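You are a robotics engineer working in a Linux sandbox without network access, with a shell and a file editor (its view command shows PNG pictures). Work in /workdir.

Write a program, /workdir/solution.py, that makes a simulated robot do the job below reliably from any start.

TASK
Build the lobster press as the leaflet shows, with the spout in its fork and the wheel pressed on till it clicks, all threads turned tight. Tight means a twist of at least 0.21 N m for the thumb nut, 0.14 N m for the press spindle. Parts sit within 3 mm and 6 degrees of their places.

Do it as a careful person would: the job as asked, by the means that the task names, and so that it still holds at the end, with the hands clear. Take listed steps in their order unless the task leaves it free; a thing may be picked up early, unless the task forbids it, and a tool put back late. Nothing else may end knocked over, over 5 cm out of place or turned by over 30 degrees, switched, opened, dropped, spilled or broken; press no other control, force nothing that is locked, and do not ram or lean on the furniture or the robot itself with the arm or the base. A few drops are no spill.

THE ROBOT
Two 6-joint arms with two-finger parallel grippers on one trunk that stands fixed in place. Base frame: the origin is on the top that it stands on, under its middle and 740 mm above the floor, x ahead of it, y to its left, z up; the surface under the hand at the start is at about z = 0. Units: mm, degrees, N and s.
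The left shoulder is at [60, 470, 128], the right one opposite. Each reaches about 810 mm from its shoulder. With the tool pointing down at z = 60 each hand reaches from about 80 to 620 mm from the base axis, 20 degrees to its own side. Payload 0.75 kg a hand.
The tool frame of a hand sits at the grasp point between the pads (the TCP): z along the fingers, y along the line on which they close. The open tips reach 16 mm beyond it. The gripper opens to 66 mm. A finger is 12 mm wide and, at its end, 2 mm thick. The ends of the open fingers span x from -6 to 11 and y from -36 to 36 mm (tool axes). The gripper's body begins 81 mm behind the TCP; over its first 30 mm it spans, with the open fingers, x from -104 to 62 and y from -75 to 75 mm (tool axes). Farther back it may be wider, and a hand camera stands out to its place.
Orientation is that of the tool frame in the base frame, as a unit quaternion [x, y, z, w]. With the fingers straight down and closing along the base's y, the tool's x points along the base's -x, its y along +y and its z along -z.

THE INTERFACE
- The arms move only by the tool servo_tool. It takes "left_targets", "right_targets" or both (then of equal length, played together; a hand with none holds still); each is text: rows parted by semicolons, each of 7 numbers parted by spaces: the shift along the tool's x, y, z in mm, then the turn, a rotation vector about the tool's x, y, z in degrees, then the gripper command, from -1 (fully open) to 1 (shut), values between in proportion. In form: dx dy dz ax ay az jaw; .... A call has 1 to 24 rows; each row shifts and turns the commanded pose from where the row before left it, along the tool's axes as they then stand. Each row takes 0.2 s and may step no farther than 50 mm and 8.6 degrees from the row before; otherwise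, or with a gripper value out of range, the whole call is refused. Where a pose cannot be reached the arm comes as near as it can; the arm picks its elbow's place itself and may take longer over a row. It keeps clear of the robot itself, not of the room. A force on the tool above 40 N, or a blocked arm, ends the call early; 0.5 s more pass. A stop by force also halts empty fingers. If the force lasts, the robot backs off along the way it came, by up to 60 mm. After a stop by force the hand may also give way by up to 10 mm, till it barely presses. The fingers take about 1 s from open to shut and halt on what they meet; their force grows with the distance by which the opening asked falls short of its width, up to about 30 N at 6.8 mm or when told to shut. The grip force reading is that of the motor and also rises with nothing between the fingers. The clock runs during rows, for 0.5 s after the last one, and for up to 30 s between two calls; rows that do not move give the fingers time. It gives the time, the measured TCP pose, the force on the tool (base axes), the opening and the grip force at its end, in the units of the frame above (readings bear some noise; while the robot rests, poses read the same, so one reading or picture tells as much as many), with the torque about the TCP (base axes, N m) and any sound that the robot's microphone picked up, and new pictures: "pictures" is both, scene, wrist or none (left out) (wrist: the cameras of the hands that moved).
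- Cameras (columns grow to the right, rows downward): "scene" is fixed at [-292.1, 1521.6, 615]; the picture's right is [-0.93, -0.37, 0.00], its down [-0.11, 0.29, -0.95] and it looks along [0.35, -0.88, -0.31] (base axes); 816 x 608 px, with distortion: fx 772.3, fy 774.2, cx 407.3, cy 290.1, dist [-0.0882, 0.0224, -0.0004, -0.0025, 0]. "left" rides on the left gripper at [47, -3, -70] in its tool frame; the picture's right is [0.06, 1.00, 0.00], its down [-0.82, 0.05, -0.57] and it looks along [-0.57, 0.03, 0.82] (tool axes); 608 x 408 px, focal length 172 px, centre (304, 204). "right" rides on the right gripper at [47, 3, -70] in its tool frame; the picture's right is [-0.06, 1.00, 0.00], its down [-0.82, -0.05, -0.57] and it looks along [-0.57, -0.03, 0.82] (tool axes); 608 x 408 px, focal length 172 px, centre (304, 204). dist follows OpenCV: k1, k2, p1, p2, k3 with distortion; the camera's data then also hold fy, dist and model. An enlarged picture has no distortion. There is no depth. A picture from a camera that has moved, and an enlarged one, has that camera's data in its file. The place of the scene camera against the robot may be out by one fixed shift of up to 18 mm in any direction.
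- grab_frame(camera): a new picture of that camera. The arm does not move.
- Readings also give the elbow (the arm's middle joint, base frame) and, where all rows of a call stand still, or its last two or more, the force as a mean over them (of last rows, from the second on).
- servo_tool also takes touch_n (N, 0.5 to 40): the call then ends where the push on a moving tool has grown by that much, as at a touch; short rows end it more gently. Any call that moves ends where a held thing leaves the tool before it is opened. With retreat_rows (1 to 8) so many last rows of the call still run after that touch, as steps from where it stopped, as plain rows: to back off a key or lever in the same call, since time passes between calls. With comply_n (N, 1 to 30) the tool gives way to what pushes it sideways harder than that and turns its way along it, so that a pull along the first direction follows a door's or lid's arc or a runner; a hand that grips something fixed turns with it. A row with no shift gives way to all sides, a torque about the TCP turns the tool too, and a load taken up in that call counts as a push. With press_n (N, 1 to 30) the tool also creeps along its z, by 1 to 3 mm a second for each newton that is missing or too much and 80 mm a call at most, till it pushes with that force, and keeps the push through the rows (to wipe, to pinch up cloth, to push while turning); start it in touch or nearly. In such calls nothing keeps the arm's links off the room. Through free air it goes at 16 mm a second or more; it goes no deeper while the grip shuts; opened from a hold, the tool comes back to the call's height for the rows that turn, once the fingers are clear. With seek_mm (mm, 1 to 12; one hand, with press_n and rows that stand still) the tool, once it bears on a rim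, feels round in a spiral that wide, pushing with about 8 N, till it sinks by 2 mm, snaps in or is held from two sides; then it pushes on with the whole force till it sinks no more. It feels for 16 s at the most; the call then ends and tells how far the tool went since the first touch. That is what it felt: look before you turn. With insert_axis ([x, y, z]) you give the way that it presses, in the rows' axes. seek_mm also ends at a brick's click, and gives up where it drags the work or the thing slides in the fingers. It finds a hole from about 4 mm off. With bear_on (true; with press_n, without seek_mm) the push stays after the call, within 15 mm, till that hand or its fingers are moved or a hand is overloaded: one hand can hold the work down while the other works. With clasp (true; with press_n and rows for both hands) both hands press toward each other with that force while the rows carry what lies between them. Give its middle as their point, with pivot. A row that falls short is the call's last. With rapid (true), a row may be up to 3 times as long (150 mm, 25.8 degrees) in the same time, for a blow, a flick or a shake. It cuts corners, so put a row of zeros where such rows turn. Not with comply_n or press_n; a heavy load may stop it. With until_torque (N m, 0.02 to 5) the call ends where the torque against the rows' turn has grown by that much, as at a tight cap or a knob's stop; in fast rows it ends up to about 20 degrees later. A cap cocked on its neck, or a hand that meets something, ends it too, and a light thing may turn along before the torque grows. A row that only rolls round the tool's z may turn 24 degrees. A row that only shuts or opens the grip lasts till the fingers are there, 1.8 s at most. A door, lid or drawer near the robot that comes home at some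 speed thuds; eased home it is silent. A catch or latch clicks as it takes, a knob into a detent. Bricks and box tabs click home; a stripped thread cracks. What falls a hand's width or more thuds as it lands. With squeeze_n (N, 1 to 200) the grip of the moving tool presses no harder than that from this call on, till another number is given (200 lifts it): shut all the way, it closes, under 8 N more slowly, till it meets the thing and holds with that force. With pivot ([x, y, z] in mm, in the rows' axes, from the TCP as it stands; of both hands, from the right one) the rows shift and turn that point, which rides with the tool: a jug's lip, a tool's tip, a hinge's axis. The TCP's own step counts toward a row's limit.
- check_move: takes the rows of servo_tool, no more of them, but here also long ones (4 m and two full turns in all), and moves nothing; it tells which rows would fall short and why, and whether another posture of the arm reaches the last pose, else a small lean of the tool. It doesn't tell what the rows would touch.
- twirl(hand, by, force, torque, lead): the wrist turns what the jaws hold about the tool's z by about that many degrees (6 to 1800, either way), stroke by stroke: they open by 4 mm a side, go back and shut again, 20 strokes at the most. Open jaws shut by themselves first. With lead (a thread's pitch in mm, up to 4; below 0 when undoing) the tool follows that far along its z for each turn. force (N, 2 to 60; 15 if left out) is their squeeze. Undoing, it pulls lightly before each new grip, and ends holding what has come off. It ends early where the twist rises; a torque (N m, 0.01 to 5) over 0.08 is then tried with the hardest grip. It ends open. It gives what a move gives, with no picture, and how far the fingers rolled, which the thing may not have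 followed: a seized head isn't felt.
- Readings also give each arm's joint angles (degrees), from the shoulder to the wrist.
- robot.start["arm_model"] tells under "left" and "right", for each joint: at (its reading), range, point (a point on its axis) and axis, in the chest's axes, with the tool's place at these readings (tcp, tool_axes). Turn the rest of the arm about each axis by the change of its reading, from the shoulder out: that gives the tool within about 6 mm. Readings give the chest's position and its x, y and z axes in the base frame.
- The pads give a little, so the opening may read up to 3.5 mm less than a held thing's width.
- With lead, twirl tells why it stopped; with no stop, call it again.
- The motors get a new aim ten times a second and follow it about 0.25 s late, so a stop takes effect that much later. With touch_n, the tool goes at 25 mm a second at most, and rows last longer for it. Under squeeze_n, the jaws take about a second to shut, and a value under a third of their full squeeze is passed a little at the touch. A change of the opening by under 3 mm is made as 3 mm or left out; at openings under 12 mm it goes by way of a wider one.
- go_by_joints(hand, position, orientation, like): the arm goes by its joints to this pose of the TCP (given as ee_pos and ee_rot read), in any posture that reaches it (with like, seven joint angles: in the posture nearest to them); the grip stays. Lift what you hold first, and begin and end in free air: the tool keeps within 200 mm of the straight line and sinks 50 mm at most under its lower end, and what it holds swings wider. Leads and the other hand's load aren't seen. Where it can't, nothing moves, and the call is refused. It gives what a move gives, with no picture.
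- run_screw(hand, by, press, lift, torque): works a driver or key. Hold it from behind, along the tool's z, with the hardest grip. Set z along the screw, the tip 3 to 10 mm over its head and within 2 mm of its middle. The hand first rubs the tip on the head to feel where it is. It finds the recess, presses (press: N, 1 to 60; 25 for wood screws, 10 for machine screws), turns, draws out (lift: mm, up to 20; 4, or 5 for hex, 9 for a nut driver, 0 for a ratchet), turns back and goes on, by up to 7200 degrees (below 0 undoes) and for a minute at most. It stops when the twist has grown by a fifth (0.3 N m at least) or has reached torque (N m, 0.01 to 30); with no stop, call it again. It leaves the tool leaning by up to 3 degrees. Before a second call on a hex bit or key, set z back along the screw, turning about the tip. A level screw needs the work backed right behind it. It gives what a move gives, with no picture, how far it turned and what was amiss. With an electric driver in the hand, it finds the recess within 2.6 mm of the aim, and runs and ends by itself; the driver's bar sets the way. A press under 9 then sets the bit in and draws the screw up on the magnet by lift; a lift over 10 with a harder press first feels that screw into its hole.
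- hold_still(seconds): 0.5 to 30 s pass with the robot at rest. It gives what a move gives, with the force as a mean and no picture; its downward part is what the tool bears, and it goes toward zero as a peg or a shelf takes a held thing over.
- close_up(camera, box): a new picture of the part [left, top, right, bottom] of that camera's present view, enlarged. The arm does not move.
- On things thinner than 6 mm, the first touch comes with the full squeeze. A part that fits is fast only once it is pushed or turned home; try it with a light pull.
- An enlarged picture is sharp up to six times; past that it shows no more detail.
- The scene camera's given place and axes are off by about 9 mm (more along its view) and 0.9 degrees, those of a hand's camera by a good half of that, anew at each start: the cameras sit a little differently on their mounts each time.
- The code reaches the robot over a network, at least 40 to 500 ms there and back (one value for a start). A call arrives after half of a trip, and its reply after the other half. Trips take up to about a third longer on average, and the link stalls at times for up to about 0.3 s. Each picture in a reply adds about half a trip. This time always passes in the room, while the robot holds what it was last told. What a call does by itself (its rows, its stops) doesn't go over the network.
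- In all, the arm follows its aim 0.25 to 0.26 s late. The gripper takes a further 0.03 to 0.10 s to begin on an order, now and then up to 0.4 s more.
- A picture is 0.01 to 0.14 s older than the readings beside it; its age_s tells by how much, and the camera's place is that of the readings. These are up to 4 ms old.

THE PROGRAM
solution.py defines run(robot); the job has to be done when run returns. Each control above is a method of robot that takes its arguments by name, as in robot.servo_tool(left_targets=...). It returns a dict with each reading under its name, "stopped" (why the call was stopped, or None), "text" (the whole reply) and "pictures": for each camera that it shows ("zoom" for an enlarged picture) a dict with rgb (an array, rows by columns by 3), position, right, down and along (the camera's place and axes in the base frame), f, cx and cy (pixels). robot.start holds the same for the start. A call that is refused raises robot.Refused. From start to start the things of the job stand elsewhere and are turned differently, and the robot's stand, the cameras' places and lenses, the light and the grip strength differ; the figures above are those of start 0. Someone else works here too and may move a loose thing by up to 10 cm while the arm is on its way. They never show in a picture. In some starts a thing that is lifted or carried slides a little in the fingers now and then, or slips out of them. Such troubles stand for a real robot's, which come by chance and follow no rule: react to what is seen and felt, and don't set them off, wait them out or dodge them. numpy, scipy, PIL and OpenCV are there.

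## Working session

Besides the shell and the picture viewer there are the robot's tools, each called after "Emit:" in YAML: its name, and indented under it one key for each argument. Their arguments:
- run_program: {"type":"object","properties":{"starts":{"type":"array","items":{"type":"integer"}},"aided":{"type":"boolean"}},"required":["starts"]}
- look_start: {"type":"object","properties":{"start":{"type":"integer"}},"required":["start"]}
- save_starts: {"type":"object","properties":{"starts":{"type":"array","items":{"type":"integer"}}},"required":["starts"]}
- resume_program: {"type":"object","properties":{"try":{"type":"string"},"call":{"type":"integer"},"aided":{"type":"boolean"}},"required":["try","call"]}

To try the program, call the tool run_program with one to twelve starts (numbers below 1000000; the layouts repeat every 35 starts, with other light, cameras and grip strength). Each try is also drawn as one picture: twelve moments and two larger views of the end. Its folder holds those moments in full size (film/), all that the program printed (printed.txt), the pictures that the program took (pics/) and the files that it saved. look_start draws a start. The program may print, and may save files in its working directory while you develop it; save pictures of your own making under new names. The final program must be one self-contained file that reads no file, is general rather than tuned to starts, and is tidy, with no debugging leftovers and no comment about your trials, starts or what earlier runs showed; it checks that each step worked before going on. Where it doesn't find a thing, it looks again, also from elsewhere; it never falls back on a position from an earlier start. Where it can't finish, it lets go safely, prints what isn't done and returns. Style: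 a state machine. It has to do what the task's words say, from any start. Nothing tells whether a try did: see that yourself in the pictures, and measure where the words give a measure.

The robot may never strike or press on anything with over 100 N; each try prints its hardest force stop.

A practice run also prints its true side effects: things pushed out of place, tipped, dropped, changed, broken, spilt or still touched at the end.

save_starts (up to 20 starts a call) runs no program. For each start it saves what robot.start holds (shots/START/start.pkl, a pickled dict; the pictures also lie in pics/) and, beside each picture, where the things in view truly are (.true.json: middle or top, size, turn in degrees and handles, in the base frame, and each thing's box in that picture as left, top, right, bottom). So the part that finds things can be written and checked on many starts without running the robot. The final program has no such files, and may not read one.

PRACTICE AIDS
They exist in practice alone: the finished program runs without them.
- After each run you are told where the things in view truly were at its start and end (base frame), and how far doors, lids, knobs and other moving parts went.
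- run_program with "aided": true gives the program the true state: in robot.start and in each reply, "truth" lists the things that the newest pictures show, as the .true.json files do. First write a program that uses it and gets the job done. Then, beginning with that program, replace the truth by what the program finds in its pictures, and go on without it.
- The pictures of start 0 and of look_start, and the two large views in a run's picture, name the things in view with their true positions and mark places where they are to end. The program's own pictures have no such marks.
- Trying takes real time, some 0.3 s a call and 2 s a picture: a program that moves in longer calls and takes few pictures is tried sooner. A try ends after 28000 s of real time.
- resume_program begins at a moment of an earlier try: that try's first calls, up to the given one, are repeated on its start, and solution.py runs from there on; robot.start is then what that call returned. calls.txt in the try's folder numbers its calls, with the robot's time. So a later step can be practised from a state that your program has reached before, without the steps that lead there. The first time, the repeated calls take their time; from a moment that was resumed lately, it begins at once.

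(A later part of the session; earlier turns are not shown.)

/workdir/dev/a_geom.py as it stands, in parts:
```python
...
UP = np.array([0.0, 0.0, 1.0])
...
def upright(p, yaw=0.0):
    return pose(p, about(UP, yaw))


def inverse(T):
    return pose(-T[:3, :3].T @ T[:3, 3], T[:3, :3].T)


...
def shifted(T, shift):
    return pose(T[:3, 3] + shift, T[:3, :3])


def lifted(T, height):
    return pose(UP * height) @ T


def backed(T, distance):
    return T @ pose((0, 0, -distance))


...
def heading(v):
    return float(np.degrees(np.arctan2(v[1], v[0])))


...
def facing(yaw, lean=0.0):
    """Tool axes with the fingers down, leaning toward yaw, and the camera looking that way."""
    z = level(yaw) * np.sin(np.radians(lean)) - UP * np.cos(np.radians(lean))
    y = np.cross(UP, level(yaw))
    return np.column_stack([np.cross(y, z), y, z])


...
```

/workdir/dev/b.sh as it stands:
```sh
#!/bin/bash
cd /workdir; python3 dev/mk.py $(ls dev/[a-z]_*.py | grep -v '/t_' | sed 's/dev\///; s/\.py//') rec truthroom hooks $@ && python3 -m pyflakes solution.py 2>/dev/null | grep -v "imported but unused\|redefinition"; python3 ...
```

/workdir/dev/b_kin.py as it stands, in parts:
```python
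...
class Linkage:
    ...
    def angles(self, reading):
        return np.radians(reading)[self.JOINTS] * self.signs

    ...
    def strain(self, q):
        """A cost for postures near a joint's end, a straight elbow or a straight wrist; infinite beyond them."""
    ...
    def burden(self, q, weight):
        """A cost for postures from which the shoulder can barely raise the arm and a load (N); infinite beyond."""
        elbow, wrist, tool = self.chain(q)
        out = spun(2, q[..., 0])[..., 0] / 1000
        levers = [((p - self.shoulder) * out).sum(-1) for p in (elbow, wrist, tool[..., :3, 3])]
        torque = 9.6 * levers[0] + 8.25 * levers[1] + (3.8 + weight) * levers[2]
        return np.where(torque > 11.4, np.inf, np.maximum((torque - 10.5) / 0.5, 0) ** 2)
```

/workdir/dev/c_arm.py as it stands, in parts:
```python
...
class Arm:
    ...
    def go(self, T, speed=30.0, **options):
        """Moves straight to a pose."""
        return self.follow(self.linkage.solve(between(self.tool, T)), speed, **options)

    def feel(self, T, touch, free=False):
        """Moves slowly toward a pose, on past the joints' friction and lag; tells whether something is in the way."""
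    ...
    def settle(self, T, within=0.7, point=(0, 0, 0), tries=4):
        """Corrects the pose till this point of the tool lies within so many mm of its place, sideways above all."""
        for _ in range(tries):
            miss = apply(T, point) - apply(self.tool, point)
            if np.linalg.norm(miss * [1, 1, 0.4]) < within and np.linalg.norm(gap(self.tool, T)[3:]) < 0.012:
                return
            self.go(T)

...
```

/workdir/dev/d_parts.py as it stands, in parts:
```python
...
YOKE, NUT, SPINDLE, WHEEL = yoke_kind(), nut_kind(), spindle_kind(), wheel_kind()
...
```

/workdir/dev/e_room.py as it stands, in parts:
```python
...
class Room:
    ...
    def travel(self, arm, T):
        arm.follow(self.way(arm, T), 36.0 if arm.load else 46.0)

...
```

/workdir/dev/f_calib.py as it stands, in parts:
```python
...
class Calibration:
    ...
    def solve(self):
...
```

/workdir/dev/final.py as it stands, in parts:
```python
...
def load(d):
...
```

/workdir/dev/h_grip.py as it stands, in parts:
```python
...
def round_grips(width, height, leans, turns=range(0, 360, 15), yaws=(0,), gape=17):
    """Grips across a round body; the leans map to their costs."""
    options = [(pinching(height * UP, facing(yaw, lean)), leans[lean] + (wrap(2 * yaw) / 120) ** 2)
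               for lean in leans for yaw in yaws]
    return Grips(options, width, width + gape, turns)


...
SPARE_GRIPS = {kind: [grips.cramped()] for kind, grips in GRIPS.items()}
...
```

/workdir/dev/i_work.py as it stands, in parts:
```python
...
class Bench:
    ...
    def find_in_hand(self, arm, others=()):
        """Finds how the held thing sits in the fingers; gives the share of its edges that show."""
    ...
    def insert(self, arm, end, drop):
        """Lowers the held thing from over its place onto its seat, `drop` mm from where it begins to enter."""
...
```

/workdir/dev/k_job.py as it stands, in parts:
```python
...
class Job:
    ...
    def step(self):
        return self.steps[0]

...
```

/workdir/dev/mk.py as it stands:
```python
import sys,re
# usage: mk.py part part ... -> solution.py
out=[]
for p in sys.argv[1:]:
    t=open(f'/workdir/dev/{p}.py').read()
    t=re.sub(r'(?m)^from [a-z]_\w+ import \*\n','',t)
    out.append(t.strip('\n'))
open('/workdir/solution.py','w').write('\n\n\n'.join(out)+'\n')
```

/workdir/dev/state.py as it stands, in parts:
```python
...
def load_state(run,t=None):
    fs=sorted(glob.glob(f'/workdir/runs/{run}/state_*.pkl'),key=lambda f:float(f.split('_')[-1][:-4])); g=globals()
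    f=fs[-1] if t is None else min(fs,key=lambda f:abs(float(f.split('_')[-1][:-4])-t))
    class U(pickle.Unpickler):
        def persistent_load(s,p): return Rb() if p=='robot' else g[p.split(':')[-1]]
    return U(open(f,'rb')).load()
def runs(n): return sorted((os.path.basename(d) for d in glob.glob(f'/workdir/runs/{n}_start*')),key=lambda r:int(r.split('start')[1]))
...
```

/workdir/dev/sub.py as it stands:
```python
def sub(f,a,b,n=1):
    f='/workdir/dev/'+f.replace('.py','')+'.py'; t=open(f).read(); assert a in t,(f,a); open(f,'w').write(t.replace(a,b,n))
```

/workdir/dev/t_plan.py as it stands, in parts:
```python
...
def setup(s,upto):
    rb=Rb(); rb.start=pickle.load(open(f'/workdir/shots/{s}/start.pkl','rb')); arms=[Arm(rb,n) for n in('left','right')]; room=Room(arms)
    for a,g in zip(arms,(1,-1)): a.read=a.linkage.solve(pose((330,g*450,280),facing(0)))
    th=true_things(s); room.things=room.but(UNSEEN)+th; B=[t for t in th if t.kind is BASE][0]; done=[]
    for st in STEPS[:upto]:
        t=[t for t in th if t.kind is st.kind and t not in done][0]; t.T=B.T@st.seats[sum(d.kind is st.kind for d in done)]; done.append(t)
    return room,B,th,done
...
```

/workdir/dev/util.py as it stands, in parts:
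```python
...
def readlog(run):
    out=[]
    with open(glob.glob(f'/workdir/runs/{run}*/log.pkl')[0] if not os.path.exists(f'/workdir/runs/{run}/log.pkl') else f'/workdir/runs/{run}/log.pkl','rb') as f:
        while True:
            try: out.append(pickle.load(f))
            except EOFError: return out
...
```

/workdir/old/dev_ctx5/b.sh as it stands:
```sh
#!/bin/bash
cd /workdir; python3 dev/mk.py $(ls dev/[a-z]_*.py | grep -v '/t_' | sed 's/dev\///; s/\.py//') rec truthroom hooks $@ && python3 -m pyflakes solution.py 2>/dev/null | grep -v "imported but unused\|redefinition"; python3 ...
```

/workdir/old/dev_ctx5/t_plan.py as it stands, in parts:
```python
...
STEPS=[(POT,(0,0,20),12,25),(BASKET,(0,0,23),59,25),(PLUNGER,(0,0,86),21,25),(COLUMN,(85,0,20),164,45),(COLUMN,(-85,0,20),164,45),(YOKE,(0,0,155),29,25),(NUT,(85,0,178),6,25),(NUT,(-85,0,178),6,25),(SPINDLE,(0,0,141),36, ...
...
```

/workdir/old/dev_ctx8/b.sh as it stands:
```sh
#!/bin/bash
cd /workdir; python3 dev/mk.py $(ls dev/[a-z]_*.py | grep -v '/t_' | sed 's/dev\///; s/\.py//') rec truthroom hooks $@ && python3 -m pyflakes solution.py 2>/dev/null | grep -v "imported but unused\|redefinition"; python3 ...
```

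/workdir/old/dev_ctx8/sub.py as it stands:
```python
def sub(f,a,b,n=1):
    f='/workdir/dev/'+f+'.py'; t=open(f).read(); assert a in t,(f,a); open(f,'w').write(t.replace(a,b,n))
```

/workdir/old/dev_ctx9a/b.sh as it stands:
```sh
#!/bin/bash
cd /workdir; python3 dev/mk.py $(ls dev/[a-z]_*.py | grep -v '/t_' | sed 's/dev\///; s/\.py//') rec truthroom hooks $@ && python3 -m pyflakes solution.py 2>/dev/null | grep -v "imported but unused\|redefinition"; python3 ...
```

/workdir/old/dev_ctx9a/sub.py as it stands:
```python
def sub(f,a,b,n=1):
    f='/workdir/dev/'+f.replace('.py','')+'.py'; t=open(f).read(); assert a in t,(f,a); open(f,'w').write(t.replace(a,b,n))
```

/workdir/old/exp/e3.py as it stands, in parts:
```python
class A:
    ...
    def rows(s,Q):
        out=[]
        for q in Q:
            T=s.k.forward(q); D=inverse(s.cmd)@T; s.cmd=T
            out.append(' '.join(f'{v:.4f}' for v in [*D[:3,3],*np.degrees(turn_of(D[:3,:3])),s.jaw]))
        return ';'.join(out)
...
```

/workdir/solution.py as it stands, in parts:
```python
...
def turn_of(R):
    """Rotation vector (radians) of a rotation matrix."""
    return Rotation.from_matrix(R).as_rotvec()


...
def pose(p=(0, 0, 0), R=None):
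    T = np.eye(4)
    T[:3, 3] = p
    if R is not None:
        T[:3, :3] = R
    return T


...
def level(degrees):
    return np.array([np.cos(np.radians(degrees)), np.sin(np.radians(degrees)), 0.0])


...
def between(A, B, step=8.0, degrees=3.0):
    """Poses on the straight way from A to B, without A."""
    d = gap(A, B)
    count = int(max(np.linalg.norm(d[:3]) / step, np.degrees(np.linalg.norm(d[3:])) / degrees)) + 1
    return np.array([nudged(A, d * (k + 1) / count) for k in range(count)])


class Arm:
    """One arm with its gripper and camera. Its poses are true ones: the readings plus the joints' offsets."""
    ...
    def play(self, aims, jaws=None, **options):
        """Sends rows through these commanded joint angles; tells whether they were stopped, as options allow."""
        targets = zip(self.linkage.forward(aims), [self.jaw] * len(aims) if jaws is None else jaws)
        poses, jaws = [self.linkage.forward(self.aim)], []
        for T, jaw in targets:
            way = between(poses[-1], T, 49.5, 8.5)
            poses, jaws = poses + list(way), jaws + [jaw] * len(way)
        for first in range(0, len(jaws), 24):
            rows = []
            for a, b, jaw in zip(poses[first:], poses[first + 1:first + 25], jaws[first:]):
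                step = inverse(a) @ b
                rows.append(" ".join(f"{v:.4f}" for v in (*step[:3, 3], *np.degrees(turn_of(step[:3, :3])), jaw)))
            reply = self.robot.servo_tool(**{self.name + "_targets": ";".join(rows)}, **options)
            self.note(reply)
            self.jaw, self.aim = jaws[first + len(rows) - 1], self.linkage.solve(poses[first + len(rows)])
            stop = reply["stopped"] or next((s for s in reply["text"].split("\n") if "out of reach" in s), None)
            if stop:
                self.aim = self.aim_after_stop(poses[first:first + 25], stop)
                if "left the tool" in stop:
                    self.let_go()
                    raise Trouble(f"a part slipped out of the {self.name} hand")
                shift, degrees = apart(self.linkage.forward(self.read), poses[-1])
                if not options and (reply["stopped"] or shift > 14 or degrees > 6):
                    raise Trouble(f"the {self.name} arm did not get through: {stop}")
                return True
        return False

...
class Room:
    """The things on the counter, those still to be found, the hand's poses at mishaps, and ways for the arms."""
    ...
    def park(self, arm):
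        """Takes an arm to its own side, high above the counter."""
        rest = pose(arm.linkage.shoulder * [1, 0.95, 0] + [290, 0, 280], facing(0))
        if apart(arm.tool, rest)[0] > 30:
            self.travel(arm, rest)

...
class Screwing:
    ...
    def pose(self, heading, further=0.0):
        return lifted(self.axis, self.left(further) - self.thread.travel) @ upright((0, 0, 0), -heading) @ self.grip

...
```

```bash
cd /workdir; grep -n HOVER dev/[a-k]_*.py | cut -c1-150; python3 - <<'E'
import sys; sys.path.insert(0,'dev')
from sub import sub
sub('h_grip','''BACK_OFF = 70.0
HOVER = 40.0
''','''BACK_OFF = 70.0
''')
sub('h_grip','''def pinching(point, R):''','''def headroom(kind):
    """How high over its place a thing is brought; the heavy yoke leaves the arm little reach to spare."""
    return 16.0 if kind is YOKE else 40.0


def pinching(point, R):''')
sub('h_grip','thing, drop + HOVER)\n                costs','thing, drop + headroom(thing.kind))\n                costs')
sub('h_grip','hold.thing, drop + HOVER)','hold.thing, drop + headroom(hold.thing.kind))')
sub('h_grip','''SPARE_GRIPS[SPINDLE] +=''','''SPARE_GRIPS[YOKE].append(round_grips(39.6, 14, dict.fromkeys(range(-35, 36, 5), 2.0), (0, 180), (-43, 43)))
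SPARE_GRIPS[SPINDLE] +=''')
sub('i_work','hover = lifted(end @ inverse(hold.T), drop + HOVER)','hover = lifted(end @ inverse(hold.T), drop + headroom(kind))')
sub('i_work','shifts = [s * side - back * ahead for','shifts = [s * side - back * ahead - 20 * UP for')
sub('i_work','shifted(hover, shift - 20 * UP) for','shifted(hover, shift) for')
sub('i_work','''        self.room.travel(arm, lifted(end @ inverse(arm.load.T), HOVER))
        seen = self.find_in_hand(arm) > 0.5
        goal = end @ inverse(arm.load.T)
        arm.go(lifted(goal, 12 if seen else HOVER))
        arm.settle(lifted(goal, 12 if seen else HOVER), 3.0)
        arm.feel(lifted(goal, -7), 5)
        thing = arm.load.thing
''','''        thing, height = arm.load.thing, headroom(arm.load.thing.kind)
        self.room.travel(arm, lifted(end @ inverse(arm.load.T), height))
        height = 12 if self.find_in_hand(arm) > 0.5 else height
        goal = end @ inverse(arm.load.T)
        arm.go(lifted(goal, height))
        arm.settle(lifted(goal, height), 3.0)
        arm.feel(lifted(goal, -7), 5)
''')
sub('k_job','''        arm, drop, planned = self.arm, self.step.drop, self.plan.end @ self.plan.grip
''','''        arm, drop, planned = self.arm, self.step.drop, self.plan.end @ self.plan.grip
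        height = drop + headroom(self.step.kind)
''')
sub('k_job','inverse(arm.load.T), drop + HOVER)','inverse(arm.load.T), height)',2)
E
grep -n HOVER dev/*.py | cut -c1-150; (python3 dev/t_plan.py 5-6 $(seq 0 17) > /tmp/a.txt &); python3 dev/t_plan.py 5-6 $(seq 18 34) > /tmp/b.txt; sleep 10; cat /tmp/a.txt /tmp/b.txt | sed 's/ [0-9]*s yok//' | tr '\n' ';'
```

```text
dev/h_grip.py:8:HOVER = 40.0
dev/h_grip.py:130:                leaving = effort(room, arm, grips, goals @ grips.poses[able, None], thing, drop + HOVER)
dev/h_grip.py:143:    costs = effort(room, arm, hold.grips, goals @ inverse(hold.T), hold.thing, drop + HOVER)
dev/i_work.py:145:        hover = lifted(end @ inverse(hold.T), drop + HOVER)
dev/i_work.py:203:        self.room.travel(arm, lifted(end @ inverse(arm.load.T), HOVER))
dev/i_work.py:206:        arm.go(lifted(goal, 12 if seen else HOVER))
dev/i_work.py:207:        arm.settle(lifted(goal, 12 if seen else HOVER), 3.0)
dev/k_job.py:154:            hover = lifted(self.plan.end @ inverse(arm.load.T), drop + HOVER)
dev/k_job.py:158:            if max(apart(hover, lifted(self.plan.end @ inverse(arm.load.T), drop + HOVER))) < 8:
0 r2.2/30>30;1 r2.9/30>30;2 r3.2/10>10@ l0.7/10>10;3 r2.2/40>40;4 r0.9/30>30;5 r3.1/0>0@ l0.4/0>0;6 r1.3/30>30;7 r2.9/10>10;8 r0.7/20>20;9 r3.4/30>30;10 r3.5/10>10@ l1.0/10>10;11 r1.6/40>40;12 r4.3/20>20;13 r3.1/10>10@ l0.6/10>10;14 r1.6/30>30;15 r2.1/40>40;16 r1.6/40>40;17 r1.9/40>40;18 r3.1/10>10@ l0.6/10>10;19 r3.1/10>10@ l0.6/10>10;20 r1.7/40>40;21 r1.5/30>30;22 r1.8/40>40;23 r2.6/30>30;24 r**4.5/15>15;25 r2.4/40>40;26 r4.1/20>20@ l1.6/30>30;27 r0.7/30>30;28 r3.9/30>30;29 r1.2/30>30;30 r1.2/20>20;31 r0.9/20>20;32 r3.3/10>10@ l0.8/10>10;33 r**3.4/20>20;34 r**2.9/25>25;
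```

```bash
cd /workdir; cat > /tmp/t.py <<'E'
import sys; sys.path.insert(0,'/workdir/dev')
from t_plan import *
np.set_printoptions(suppress=True,linewidth=200)
room,B,th,done=setup(24,5); seat=B.T@STEPS[5].seats[0]; arm=room.arms[1]; L=arm.linkage; print(np.degrees(L.limits).round().T,np.degrees(L.bend),heading(seat[:3,3]-L.shoulder),heading(seat[:3,0]))
for lean in (20,30,40):
    T=seat@upright((0,0,0),180)@pinching(11*UP,facing(36,lean)); q=L.solve(np.array([T,backed(T,70),lifted(T,43)])); print(lean,np.degrees(q).round().tolist(),L.strain(q).round(1),L.burden(q,4.5).round(1))
E
python3 /tmp/t.py
```

```text
[[ -77. -104.    2. -175. -105. -175.]
 [  77.   70.  178.  175.  126.  175.]] 11.215081899787469 71.46264596080779 -160.0
20 [[74.0, 30.0, 59.0, -6.0, 72.0, 18.0], [74.0, 26.0, 53.0, -6.0, 82.0, 18.0], [74.0, 31.0, 49.0, -6.0, 81.0, 17.0]] [inf inf inf] [0.2 0.  0.3]
30 [[75.0, 23.0, 73.0, -11.0, 56.0, 23.0], [76.0, 15.0, 73.0, -11.0, 64.0, 23.0], [75.0, 22.0, 66.0, -10.0, 64.0, 21.0]] [inf inf inf] [0. 0. 0.]
40 [[76.0, 18.0, 85.0, -20.0, 41.0, 31.0], [78.0, 8.0, 89.0, -19.0, 47.0, 31.0], [76.0, 16.0, 79.0, -17.0, 48.0, 27.0]] [inf inf inf] [0. 0. 0.]
```

```bash
cd /workdir; cat > /tmp/t.py <<'E'
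import sys; sys.path.insert(0,'/workdir/dev')
from state import *
np.set_printoptions(suppress=True,linewidth=200)
for r in runs('037'):
    j=load_state(r); log=readlog(r); o=[]
    for a in j.room.arms:
        Q=np.array([np.degrees(a.linkage.angles(l[2][a.name+'_joint angles'])) for l in log if a.name+'_joint angles' in l[2]])
        o.append(f"{np.degrees(a.offsets).round(1)} q1 {Q[:,0].min():.0f}..{Q[:,0].max():.0f}")
    print(r[4:],*o)
print(log[0][2]['arm_model']['right']['joints'][0] if 'joints' in log[0][2]['arm_model']['right'] else str(log[0][2]['arm_model']['right'])[:600])
E
python3 /tmp/t.py; sed -n '1,/def strain/p' dev/b_kin.py; grep -n "offsets" dev/f_calib.py
```

```text
start2 [-0.2 -0.2 -0.1  1.   0.2 -1. ] q1 -71..-3 [-1.  -0.6  0.2  2.7  0.2  1. ] q1 4..73
start4 [ 0.6 -0.  -0.1 -2.5 -0.1 -2.4] q1 -71..-4 [ 0.4  0.2  0.2 -2.   0.6 -0. ] q1 2..71
start7 [-1.8  0.8 -0.8  3.7 -0.8  1.2] q1 -71..-1 [ 0.2 -0.  -0.1 -0.7 -0.6 -1.8] q1 3..73
start9 [-0.8  0.1 -0.1  1.4 -2.  -1.4] q1 -69..-2 [-0.4  0.3 -0.3 -0.2  0.7 -2.8] q1 3..74
start10 [ 1.6 -0.3 -0.4 -3.6  1.3  1.2] q1 -73..-4 [ 0.1 -0.   0.3 -1.   0.2 -0.1] q1 3..72
start12 [-0.8  0.3 -0.2  2.  -0.7  0.7] q1 -72..-2 [ 0.3  0.  -0.  -0.9 -1.  -0.7] q1 3..71
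start13 [-0.3 -0.1 -0.1  1.5 -0.4  0.9] q1 -68..-2 [-1.3 -0.3  0.   3.4 -0.7  1.3] q1 4..74
start20 [-1.9  0.4  0.   6.9  3.8 -5.1] q1 -72..-2 [ 1.4  0.4 -0.4 -1.   0.4  0.3] q1 -1..72
start22 [ 2.6 -0.2 -0.1 -4.8  2.1 -0.6] q1 -75..-4 [-0.3 -0.3  0.1  1.5 -0.2  3.1] q1 -5..70
start26 [-0.8 -0.1  0.1  2.4 -0.1  1.7] q1 -71..-2 [-1.  -0.1 -0.1  3.1  0.7  0. ] q1 2..74
{'at': [50.53, 8.77, 0.0, 73.09, 0.06, 98.9, 50.15], 'range': [[-175.0, 175.0], [-104.0, 70.0], [0.0, 0.0], [2.0, 178.0], [-175.0, 175.0], [-105.0, 126.0], [-175.0, 175.0]], 'point': [[60.0, -470.0, -48.0], [60.0, -470.0, 0.0], [60.0, -470.0, 0.0], [126.5, -389.3, 287.5], [252.3, -236.4, 315.8], [315.3, -160.0, 330.0], [314.3, -161.0, 225.2]], 'axis': [[0.0, 0.0, 1.0], [-0.7719, 0.6357, 0.0], [0.0, 0.0, 0.0], [-0.7719, 0.6357, 0.0], [0.6293, 0.7641, 0.1417], [-0.772, 0.6356, 0.001], [-0.0092, -0.0096, -0.9999]], 'slides': [False, False, False, False, False, False, False], 'tcp': [313.5, -162.0
from a_geom import *


# ------------------------------------------------------------------ kinematics

def spun(axis, a):
    """Rotation matrices about one of the three axes, for an array of angles in radians."""
    i, j = (axis + 1) % 3, (axis + 2) % 3
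    R = np.zeros(np.shape(a) + (3, 3))
    R[..., axis, axis] = 1
    R[..., i, i] = R[..., j, j] = np.cos(a)
    R[..., j, i], R[..., i, j] = np.sin(a), -np.sin(a)
    return R


class Linkage:
    """Waist, shoulder, elbow, forearm roll, wrist pitch and roll of one arm; angles in radians."""

    JOINTS = [0, 1, 3, 4, 5, 6]
    WAIST = np.radians(77)

    def __init__(self, model, chest):
        points = np.array(model["point"])[self.JOINTS] + chest
        self.shoulder = points[1]
        mirror = np.sign(model["axis"][0][2])
        self.signs = np.array([mirror, 1, 1, mirror, 1, mirror])
        self.limits = np.sort(np.radians(model["range"])[self.JOINTS] * self.signs[:, None])
        self.limits[0] = np.clip(self.limits[0], -self.WAIST, self.WAIST)
        self.upper, self.fore = np.linalg.norm(points[2] - points[1]), np.linalg.norm(points[4] - points[2])
        self.hand = np.linalg.norm(model["tcp"] + chest - points[4])
        self.first = self.angles(model["at"])
        rise = points[2] - points[1]
        self.bend = np.arctan2(rise @ level(np.degrees(self.first[0])), rise[2]) - self.first[1]

    def angles(self, reading):
        return np.radians(reading)[self.JOINTS] * self.signs

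    def chain(self, q):
        """The elbow's place, the wrist's place and the tool's pose."""
        q = np.moveaxis(np.asarray(q, float), -1, 0)
        waist = spun(2, q[0])
        elbow = self.shoulder + self.upper * (waist @ spun(1, q[1] + self.bend))[..., 2]
        forearm = waist @ spun(1, q[1] + q[2])
        wrist = elbow + self.fore * forearm[..., 2]
        T = np.zeros(q.shape[1:] + (4, 4))
        T[..., :3, :3] = forearm @ spun(2, q[3]) @ spun(1, q[4]) @ spun(2, q[5])
        T[..., :3, 3], T[..., 3, 3] = wrist + self.hand * T[..., :3, 2], 1
        return elbow, wrist, T

    def forward(self, q):
        return self.chain(q)[2]

    def jacobian(self, q):
        T = self.forward(q)
        return np.column_stack([gap(T, other) for other in self.forward(q + 1e-5 * np.eye(6))]) / 1e-5

    def solve(self, T):
        """The joint angles, elbow up, that come nearest to these tool poses."""
        w = T[..., :3, 3] - self.hand * T[..., :3, 2] - self.shoulder
        waist, far = np.arctan2(w[..., 1], w[..., 0]), np.linalg.norm(w, axis=-1)
        fold = np.arccos(np.clip((far ** 2 - self.upper ** 2 - self.fore ** 2) / (2 * self.upper * self.fore), -1, 1))
        upper = np.arccos(w[..., 2] / far) - np.arctan2(self.fore * np.sin(fold), self.upper + self.fore * np.cos(fold))
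        R = np.swapaxes(spun(2, waist) @ spun(1, upper + fold), -1, -2) @ T[..., :3, :3]
        return np.stack([waist, upper - self.bend, fold + self.bend, np.arctan2(R[..., 1, 2], R[..., 0, 2]),
                         np.arccos(np.clip(R[..., 2, 2], -1, 1)), np.arctan2(R[..., 2, 1], -R[..., 2, 0])], -1)

    def strain(self, q):
19:    """Finds the joints' offsets and the cameras' mounts from pictures of the fingers and of the press base."""
31:            arm.offsets = np.zeros(6)
102:                g[joints] -= arm.offsets * self.OFFSETS ** -2
114:                arm.offsets, arm.mount, base = self.changed(arm, np.r_[d[12 * i:12 * i + 12], d[-3:]])
121:        return arm.offsets + d[:6], mount, nudged(self.base.T, np.r_[d[12:14], 0, 0, 0, d[14]])
124:        offsets, mount, base = self.changed(view.arm, d)
125:        return gap(view.base, inverse(view.arm.linkage.forward(view.read + offsets) @ mount) @ base)
```

```bash
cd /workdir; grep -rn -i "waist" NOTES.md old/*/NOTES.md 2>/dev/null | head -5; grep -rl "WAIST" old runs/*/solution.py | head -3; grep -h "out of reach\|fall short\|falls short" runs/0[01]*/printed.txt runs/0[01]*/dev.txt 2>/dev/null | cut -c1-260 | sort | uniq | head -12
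cat > dev/x2.py <<'E'
def run(robot):
    out=[]
    for name,sg in (('right',1),('left',-1)):
        arm=Arm(robot,name); L=arm.linkage
        for r,z,lean in ((560,170,25),(560,235,25),(480,170,0),(420,40,0),(520,40,10)):
            line=f'{name} r{r} z{z}:'
            for w in (74,78,81,84,88):
                T=pose(L.shoulder*[1,1,0]+r*level(sg*w)+z*UP,facing(sg*w,lean))
                if name=='left' and r!=560: continue
                poses=[arm.tool,*between(arm.tool,T,400,60)]; rows=[]
                for a,b in zip(poses,poses[1:]):
                    st=inverse(a)@b; rows.append(" ".join(f"{v:.3f}" for v in (*st[:3,3],*np.degrees(turn_of(st[:3,:3])),-1)))
                t=robot.check_move(**{name+'_targets':';'.join(rows)})['text']
                line+=f'\n   {w}: '+t.replace('\n',' ')[:170]
            out.append(line)
        if name=='right': Room([arm,Arm(robot,'left')]).park(arm)
    open('check.txt','w').write('\n'.join(out))
_run=run
def run(robot):
    a=[Arm(robot,n) for n in ('left','right')]; room=Room(a); room.park(a[0]); _run(robot)
E
dev/b.sh x2
```

```text
old/dev_ctx5/b_kin.py
old/dev_ctx9a/b_kin.py
old/dev_ctx8/b_kin.py
left 150 -40 -160 left hand would fall short: row 12, 13, 14, 15, 16, 17, 18, 19, 20, 21, 22, 23, 24 (row 12: the arm would meet the robot's body; short by 10.0 mm and 0.0 degrees; no clear posture reaches the last pose from here)
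left 150 -40 -70 left hand would fall short: row 12, 13, 14, 15, 16, 17, 18, 19, 20, 21, 22, 23, 24 (row 12: the arm would meet the robot's body; short by 11.0 mm and 0.0 degrees; no clear posture reaches the last pose from here)
left 150 -40 0 left hand would fall short: row 12, 13, 14, 15, 16, 17, 18, 19, 20, 21, 22, 23, 24 (row 12: the arm would meet the robot's body; short by 9.0 mm and 0.0 degrees; no clear posture reaches the last pose from here)
left 150 -40 80 left hand would fall short: row 12, 13, 14, 15, 16, 17, 18, 19, 20, 21, 22, 23, 24 (row 12: the arm would meet the robot's body; short by 10.0 mm and 0.0 degrees; no clear posture reaches the last pose from here)
left 150 120 -160 left hand would fall short: row 16, 17, 18, 19, 20, 21, 22, 23, 24 (row 16: the arm would meet the robot's body; short by 12.0 mm and 0.0 degrees; no clear posture reaches the last pose from here; it does with the tool turned by [-10.0, 28.0,
left 150 120 -70 left hand would fall short: row 16, 17, 18, 19, 20, 21, 22, 23, 24 (row 16: the arm would meet the robot's body; short by 12.0 mm and 0.0 degrees; no clear posture reaches the last pose from here; it does with the tool turned by [-10.0, 28.0, 
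left 150 120 0 left hand would fall short: row 16, 17, 18, 19, 20, 21, 22, 23, 24 (row 16: the arm would meet the robot's body; short by 13.0 mm and 0.0 degrees; no clear posture reaches the last pose from here; it does with the tool turned by [0.0, 30.0, 0.0]
left 150 120 80 left hand would fall short: row 16, 17, 18, 19, 20, 21, 22, 23, 24 (row 16: the arm would meet the robot's body; short by 13.0 mm and 0.0 degrees; no clear posture reaches the last pose from here; it does with the tool turned by [-17.0, 25.0, -
left 150 220 -160 left hand would fall short: row 18, 19, 20, 21, 22, 23, 24 (row 18: the arm would meet the robot's body; short by 10.0 mm and 0.0 degrees; no clear posture reaches the last pose from here; it does with the tool turned by [-10.0, 28.0, -1.0] d
left 150 220 -70 left hand would fall short: row 18, 19, 20, 21, 22, 23, 24 (row 18: the arm would meet the robot's body; short by 10.0 mm and 0.0 degrees; no clear posture reaches the last pose from here; it does with the tool turned by [-10.0, 28.0, -1.0] de
left 150 220 0 left hand would fall short: row 18, 19, 20, 21, 22, 23, 24 (row 18: the arm would meet the robot's body; short by 9.0 mm and 0.0 degrees; no clear posture reaches the last pose from here; it does with the tool turned by [-21.0, 21.0, -1.0] degre
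left 150 220 80 left hand would fall short: row 18, 19, 20, 21, 22, 23, 24 (row 18: the arm would meet the robot's body; short by 8.0 mm and 0.0 degrees; no clear posture reaches the last pose from here; it does with the tool turned by [-17.0, 25.0, -1.0] degr
```

Emit:
run_program:
  starts: [24]

```text
start 24: the program ran to its end; ended at 16 s after 37 calls; force stops 0; side effects: none; picture: runs/038_start24/film.png
truly, at the start (base frame, mm): press base middle [240.0, 67.0, 92.0], turned -160.0 degrees; juice pot middle [316.0, 395.0, 35.0], turned -93.0 degrees; shell basket middle [262.0, 262.0, 46.0], turned -6.0 degrees; plunger middle [442.0, 393.0, 25.0], turned -93.0 degrees; column middle [446.0, -112.0, 72.0], turned -90.0 degrees; column middle [447.0, -187.0, 72.0], turned -90.0 degrees; yoke middle [382.0, -196.0, 25.0], turned 101.0 degrees; thumb nut middle [286.0, -296.0, 18.0], turned -44.0 degrees; thumb nut middle [308.0, -178.0, 18.0], turned -174.0 degrees; press spindle middle [450.0, -52.0, 17.0], turned 81.0 degrees; hand wheel middle [416.0, 277.0, 19.0], turned -93.0 degrees; pot tray middle [351.0, 338.0, 8.0], turned -93.0 degrees; peg drainer middle [357.0, -187.0, 17.0], turned -90.0 degrees; lobster press leaflet middle [623.0, -7.0, 133.0], turned -87.0 degrees
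truly, at the end (base frame, mm): press base middle [240.0, 67.0, 92.0], turned -160.0 degrees; juice pot middle [316.0, 395.0, 35.0], turned -93.0 degrees; shell basket middle [262.0, 262.0, 46.0], turned -6.0 degrees; plunger middle [442.0, 393.0, 25.0], turned -93.0 degrees; column middle [446.0, -112.0, 72.0], turned -90.0 degrees; column middle [447.0, -187.0, 72.0], turned -90.0 degrees; yoke middle [382.0, -196.0, 25.0], turned 101.0 degrees; thumb nut middle [286.0, -296.0, 18.0], turned -44.0 degrees; thumb nut middle [308.0, -178.0, 18.0], turned -174.0 degrees; press spindle middle [450.0, -52.0, 17.0], turned 81.0 degrees; hand wheel middle [416.0, 277.0, 19.0], turned -93.0 degrees; pot tray middle [351.0, 338.0, 8.0], turned -93.0 degrees; napkin middle [310.0, 641.0, 16.0], its own corners [[349.0, 653.0, 1.0], [399.0, 598.0, 15.0], [298.0, 469.0, 1.0], [214.0, 746.0, 1.0]], 37% lying open; peg drainer middle [357.0, -187.0, 17.0], turned -90.0 degrees
```

```bash
cd /workdir; head -32 runs/038_start24/check.txt | cut -c1-180
```

```text
right r560 z170:
   74: every row is in reach
   78: right hand would fall short: row 2 (row 2: the arm would meet the robot's body; short by 31.0 mm and 11.0 degrees; no clear posture reaches the last pose from here; it do
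   81: right hand would fall short: row 2 (row 2: the arm would meet the robot's body; short by 76.0 mm and 26.0 degrees; no clear posture reaches the last pose from here; it do
   84: right hand would fall short: row 2 (row 2: the arm would meet the robot's body; short by 110.0 mm and 37.0 degrees; no clear posture reaches the last pose from here; it d
   88: right hand would fall short: row 1, 2 (row 1: the arm would meet the robot's body; short by 6.0 mm and 2.0 degrees; no clear posture reaches the last pose from here; it d
right r560 z235:
   74: every row is in reach
   78: right hand would fall short: row 2 (row 2: the arm would meet the robot's body; short by 28.0 mm and 11.0 degrees; no clear posture reaches the last pose from here; it do
   81: right hand would fall short: row 2 (row 2: the arm would meet the robot's body; short by 70.0 mm and 27.0 degrees; no clear posture reaches the last pose from here; it do
   84: right hand would fall short: row 2 (row 2: the arm would meet the robot's body; short by 102.0 mm and 37.0 degrees; no clear posture reaches the last pose from here; it d
   88: right hand would fall short: row 1, 2 (row 1: the arm would meet the robot's body; short by 6.0 mm and 2.0 degrees; no clear posture reaches the last pose from here)
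right r480 z170:
   74: every row is in reach
   78: right hand would fall short: row 2 (row 2: the arm would meet the robot's body; short by 16.0 mm and 7.0 degrees; no clear posture reaches the last pose from here; it doe
   81: right hand would fall short: row 2 (row 2: the arm would meet the robot's body; short by 47.0 mm and 19.0 degrees; no clear posture reaches the last pose from here; it do
   84: right hand would fall short: row 2 (row 2: the arm would meet the robot's body; short by 75.0 mm and 28.0 degrees; no clear posture reaches the last pose from here; it do
   88: right hand would fall short: row 2 (row 2: the arm would meet the robot's body; short by 109.0 mm and 39.0 degrees; no clear posture reaches the last pose from here; it d
right r420 z40:
   74: every row is in reach
   78: right hand would fall short: row 2 (row 2: the arm would meet the robot's body; short by 19.0 mm and 6.0 degrees; no clear posture reaches the last pose from here; it doe
   81: right hand would fall short: row 2 (row 2: the arm would meet the robot's body; short by 59.0 mm and 17.0 degrees; no clear posture reaches the last pose from here; it do
   84: right hand would fall short: row 2 (row 2: the arm would meet the robot's body; short by 91.0 mm and 26.0 degrees; no clear posture reaches the last pose from here; it do
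   88: right hand would fall short: row 2 (row 2: the arm would meet the robot's body; short by 127.0 mm and 35.0 degrees; no clear posture reaches the last pose from here; it d
right r520 z40:
   74: every row is in reach
   78: right hand would fall short: row 2 (row 2: the arm would meet the robot's body; short by 28.0 mm and 8.0 degrees; no clear posture reaches the last pose from here; it doe
   81: right hand would fall short: row 2 (row 2: the arm would meet the robot's body; short by 80.0 mm and 21.0 degrees; no clear posture reaches the last pose from here; it do
   84: right hand would fall short: row 2 (row 2: the arm would meet the robot's body; short by 119.0 mm and 31.0 degrees; no clear posture reaches the last pose from here; it d
   88: right hand would fall short: row 2 (row 2: the arm would meet the robot's body; short by 161.0 mm and 42.0 degrees; no clear posture reaches the last pose from here; it d
left r560 z170:
   74: every row is in reach
```

```bash
cd /workdir; ls dev; cat dev/x1.py; cat dev/b.sh; wc -l dev/[a-k]_*.py
```

```text
a_geom.py
b.sh
b_kin.py
c_arm.py
caldata.pkl
caldata2.pkl
calls.py
cam.pkl
carries.py
cp.sh
d_parts.py
df.py
dimfit.py
e_room.py
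f_calib.py
fake.py
final.py
fing.pkl
fits.py
g_find.py
h_grip.py
hooks.py
i_work.py
j_screw.py
k_job.py
lg.sh
mk.py
mont.py
rec.py
show.py
slips.py
state.py
stats.py
sub.py
t_find.py
t_hand.py
t_hand2.py
t_plan.py
t_recheck.py
t_spin.py
truthroom.py
util.py
x1.py
x2.py
STOP=lambda job,name:job.robot.t>1900 or job.failures>5
#!/bin/bash
cd /workdir; python3 dev/mk.py $(ls dev/[a-z]_*.py | grep -v '/t_' | sed 's/dev\///; s/\.py//') rec truthroom hooks $@ && python3 -m pyflakes solution.py 2>/dev/null | grep -v "imported but unused\|redefinition"; python3 -c "import ast;ast.parse(open('/workdir/solution.py').read())"
   502 dev/a_geom.py
    82 dev/b_kin.py
   228 dev/c_arm.py
   241 dev/d_parts.py
   172 dev/e_room.py
   125 dev/f_calib.py
   209 dev/g_find.py
   183 dev/h_grip.py
   262 dev/i_work.py
   149 dev/j_screw.py
   250 dev/k_job.py
  2403 total
```

```bash
cd /workdir; echo 'STOP=lambda job,name:job.robot.t>3500 or job.failures>9' > dev/x1.py; dev/b.sh x1; (timeout 500 python3 dev/fake.py 1 > /tmp/f1.txt 2>&1 &) ; timeout 500 python3 dev/fake.py 7 0.02 > /tmp/f7.txt 2>&1; sleep 5; tail -5 /tmp/f1.txt; tail -30 /tmp/f7.txt | cut -c1-200
```

```text
The press is built.
END #451 t 959 cpu 16

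The press is built.
END #477 t 976 cpu 13
```

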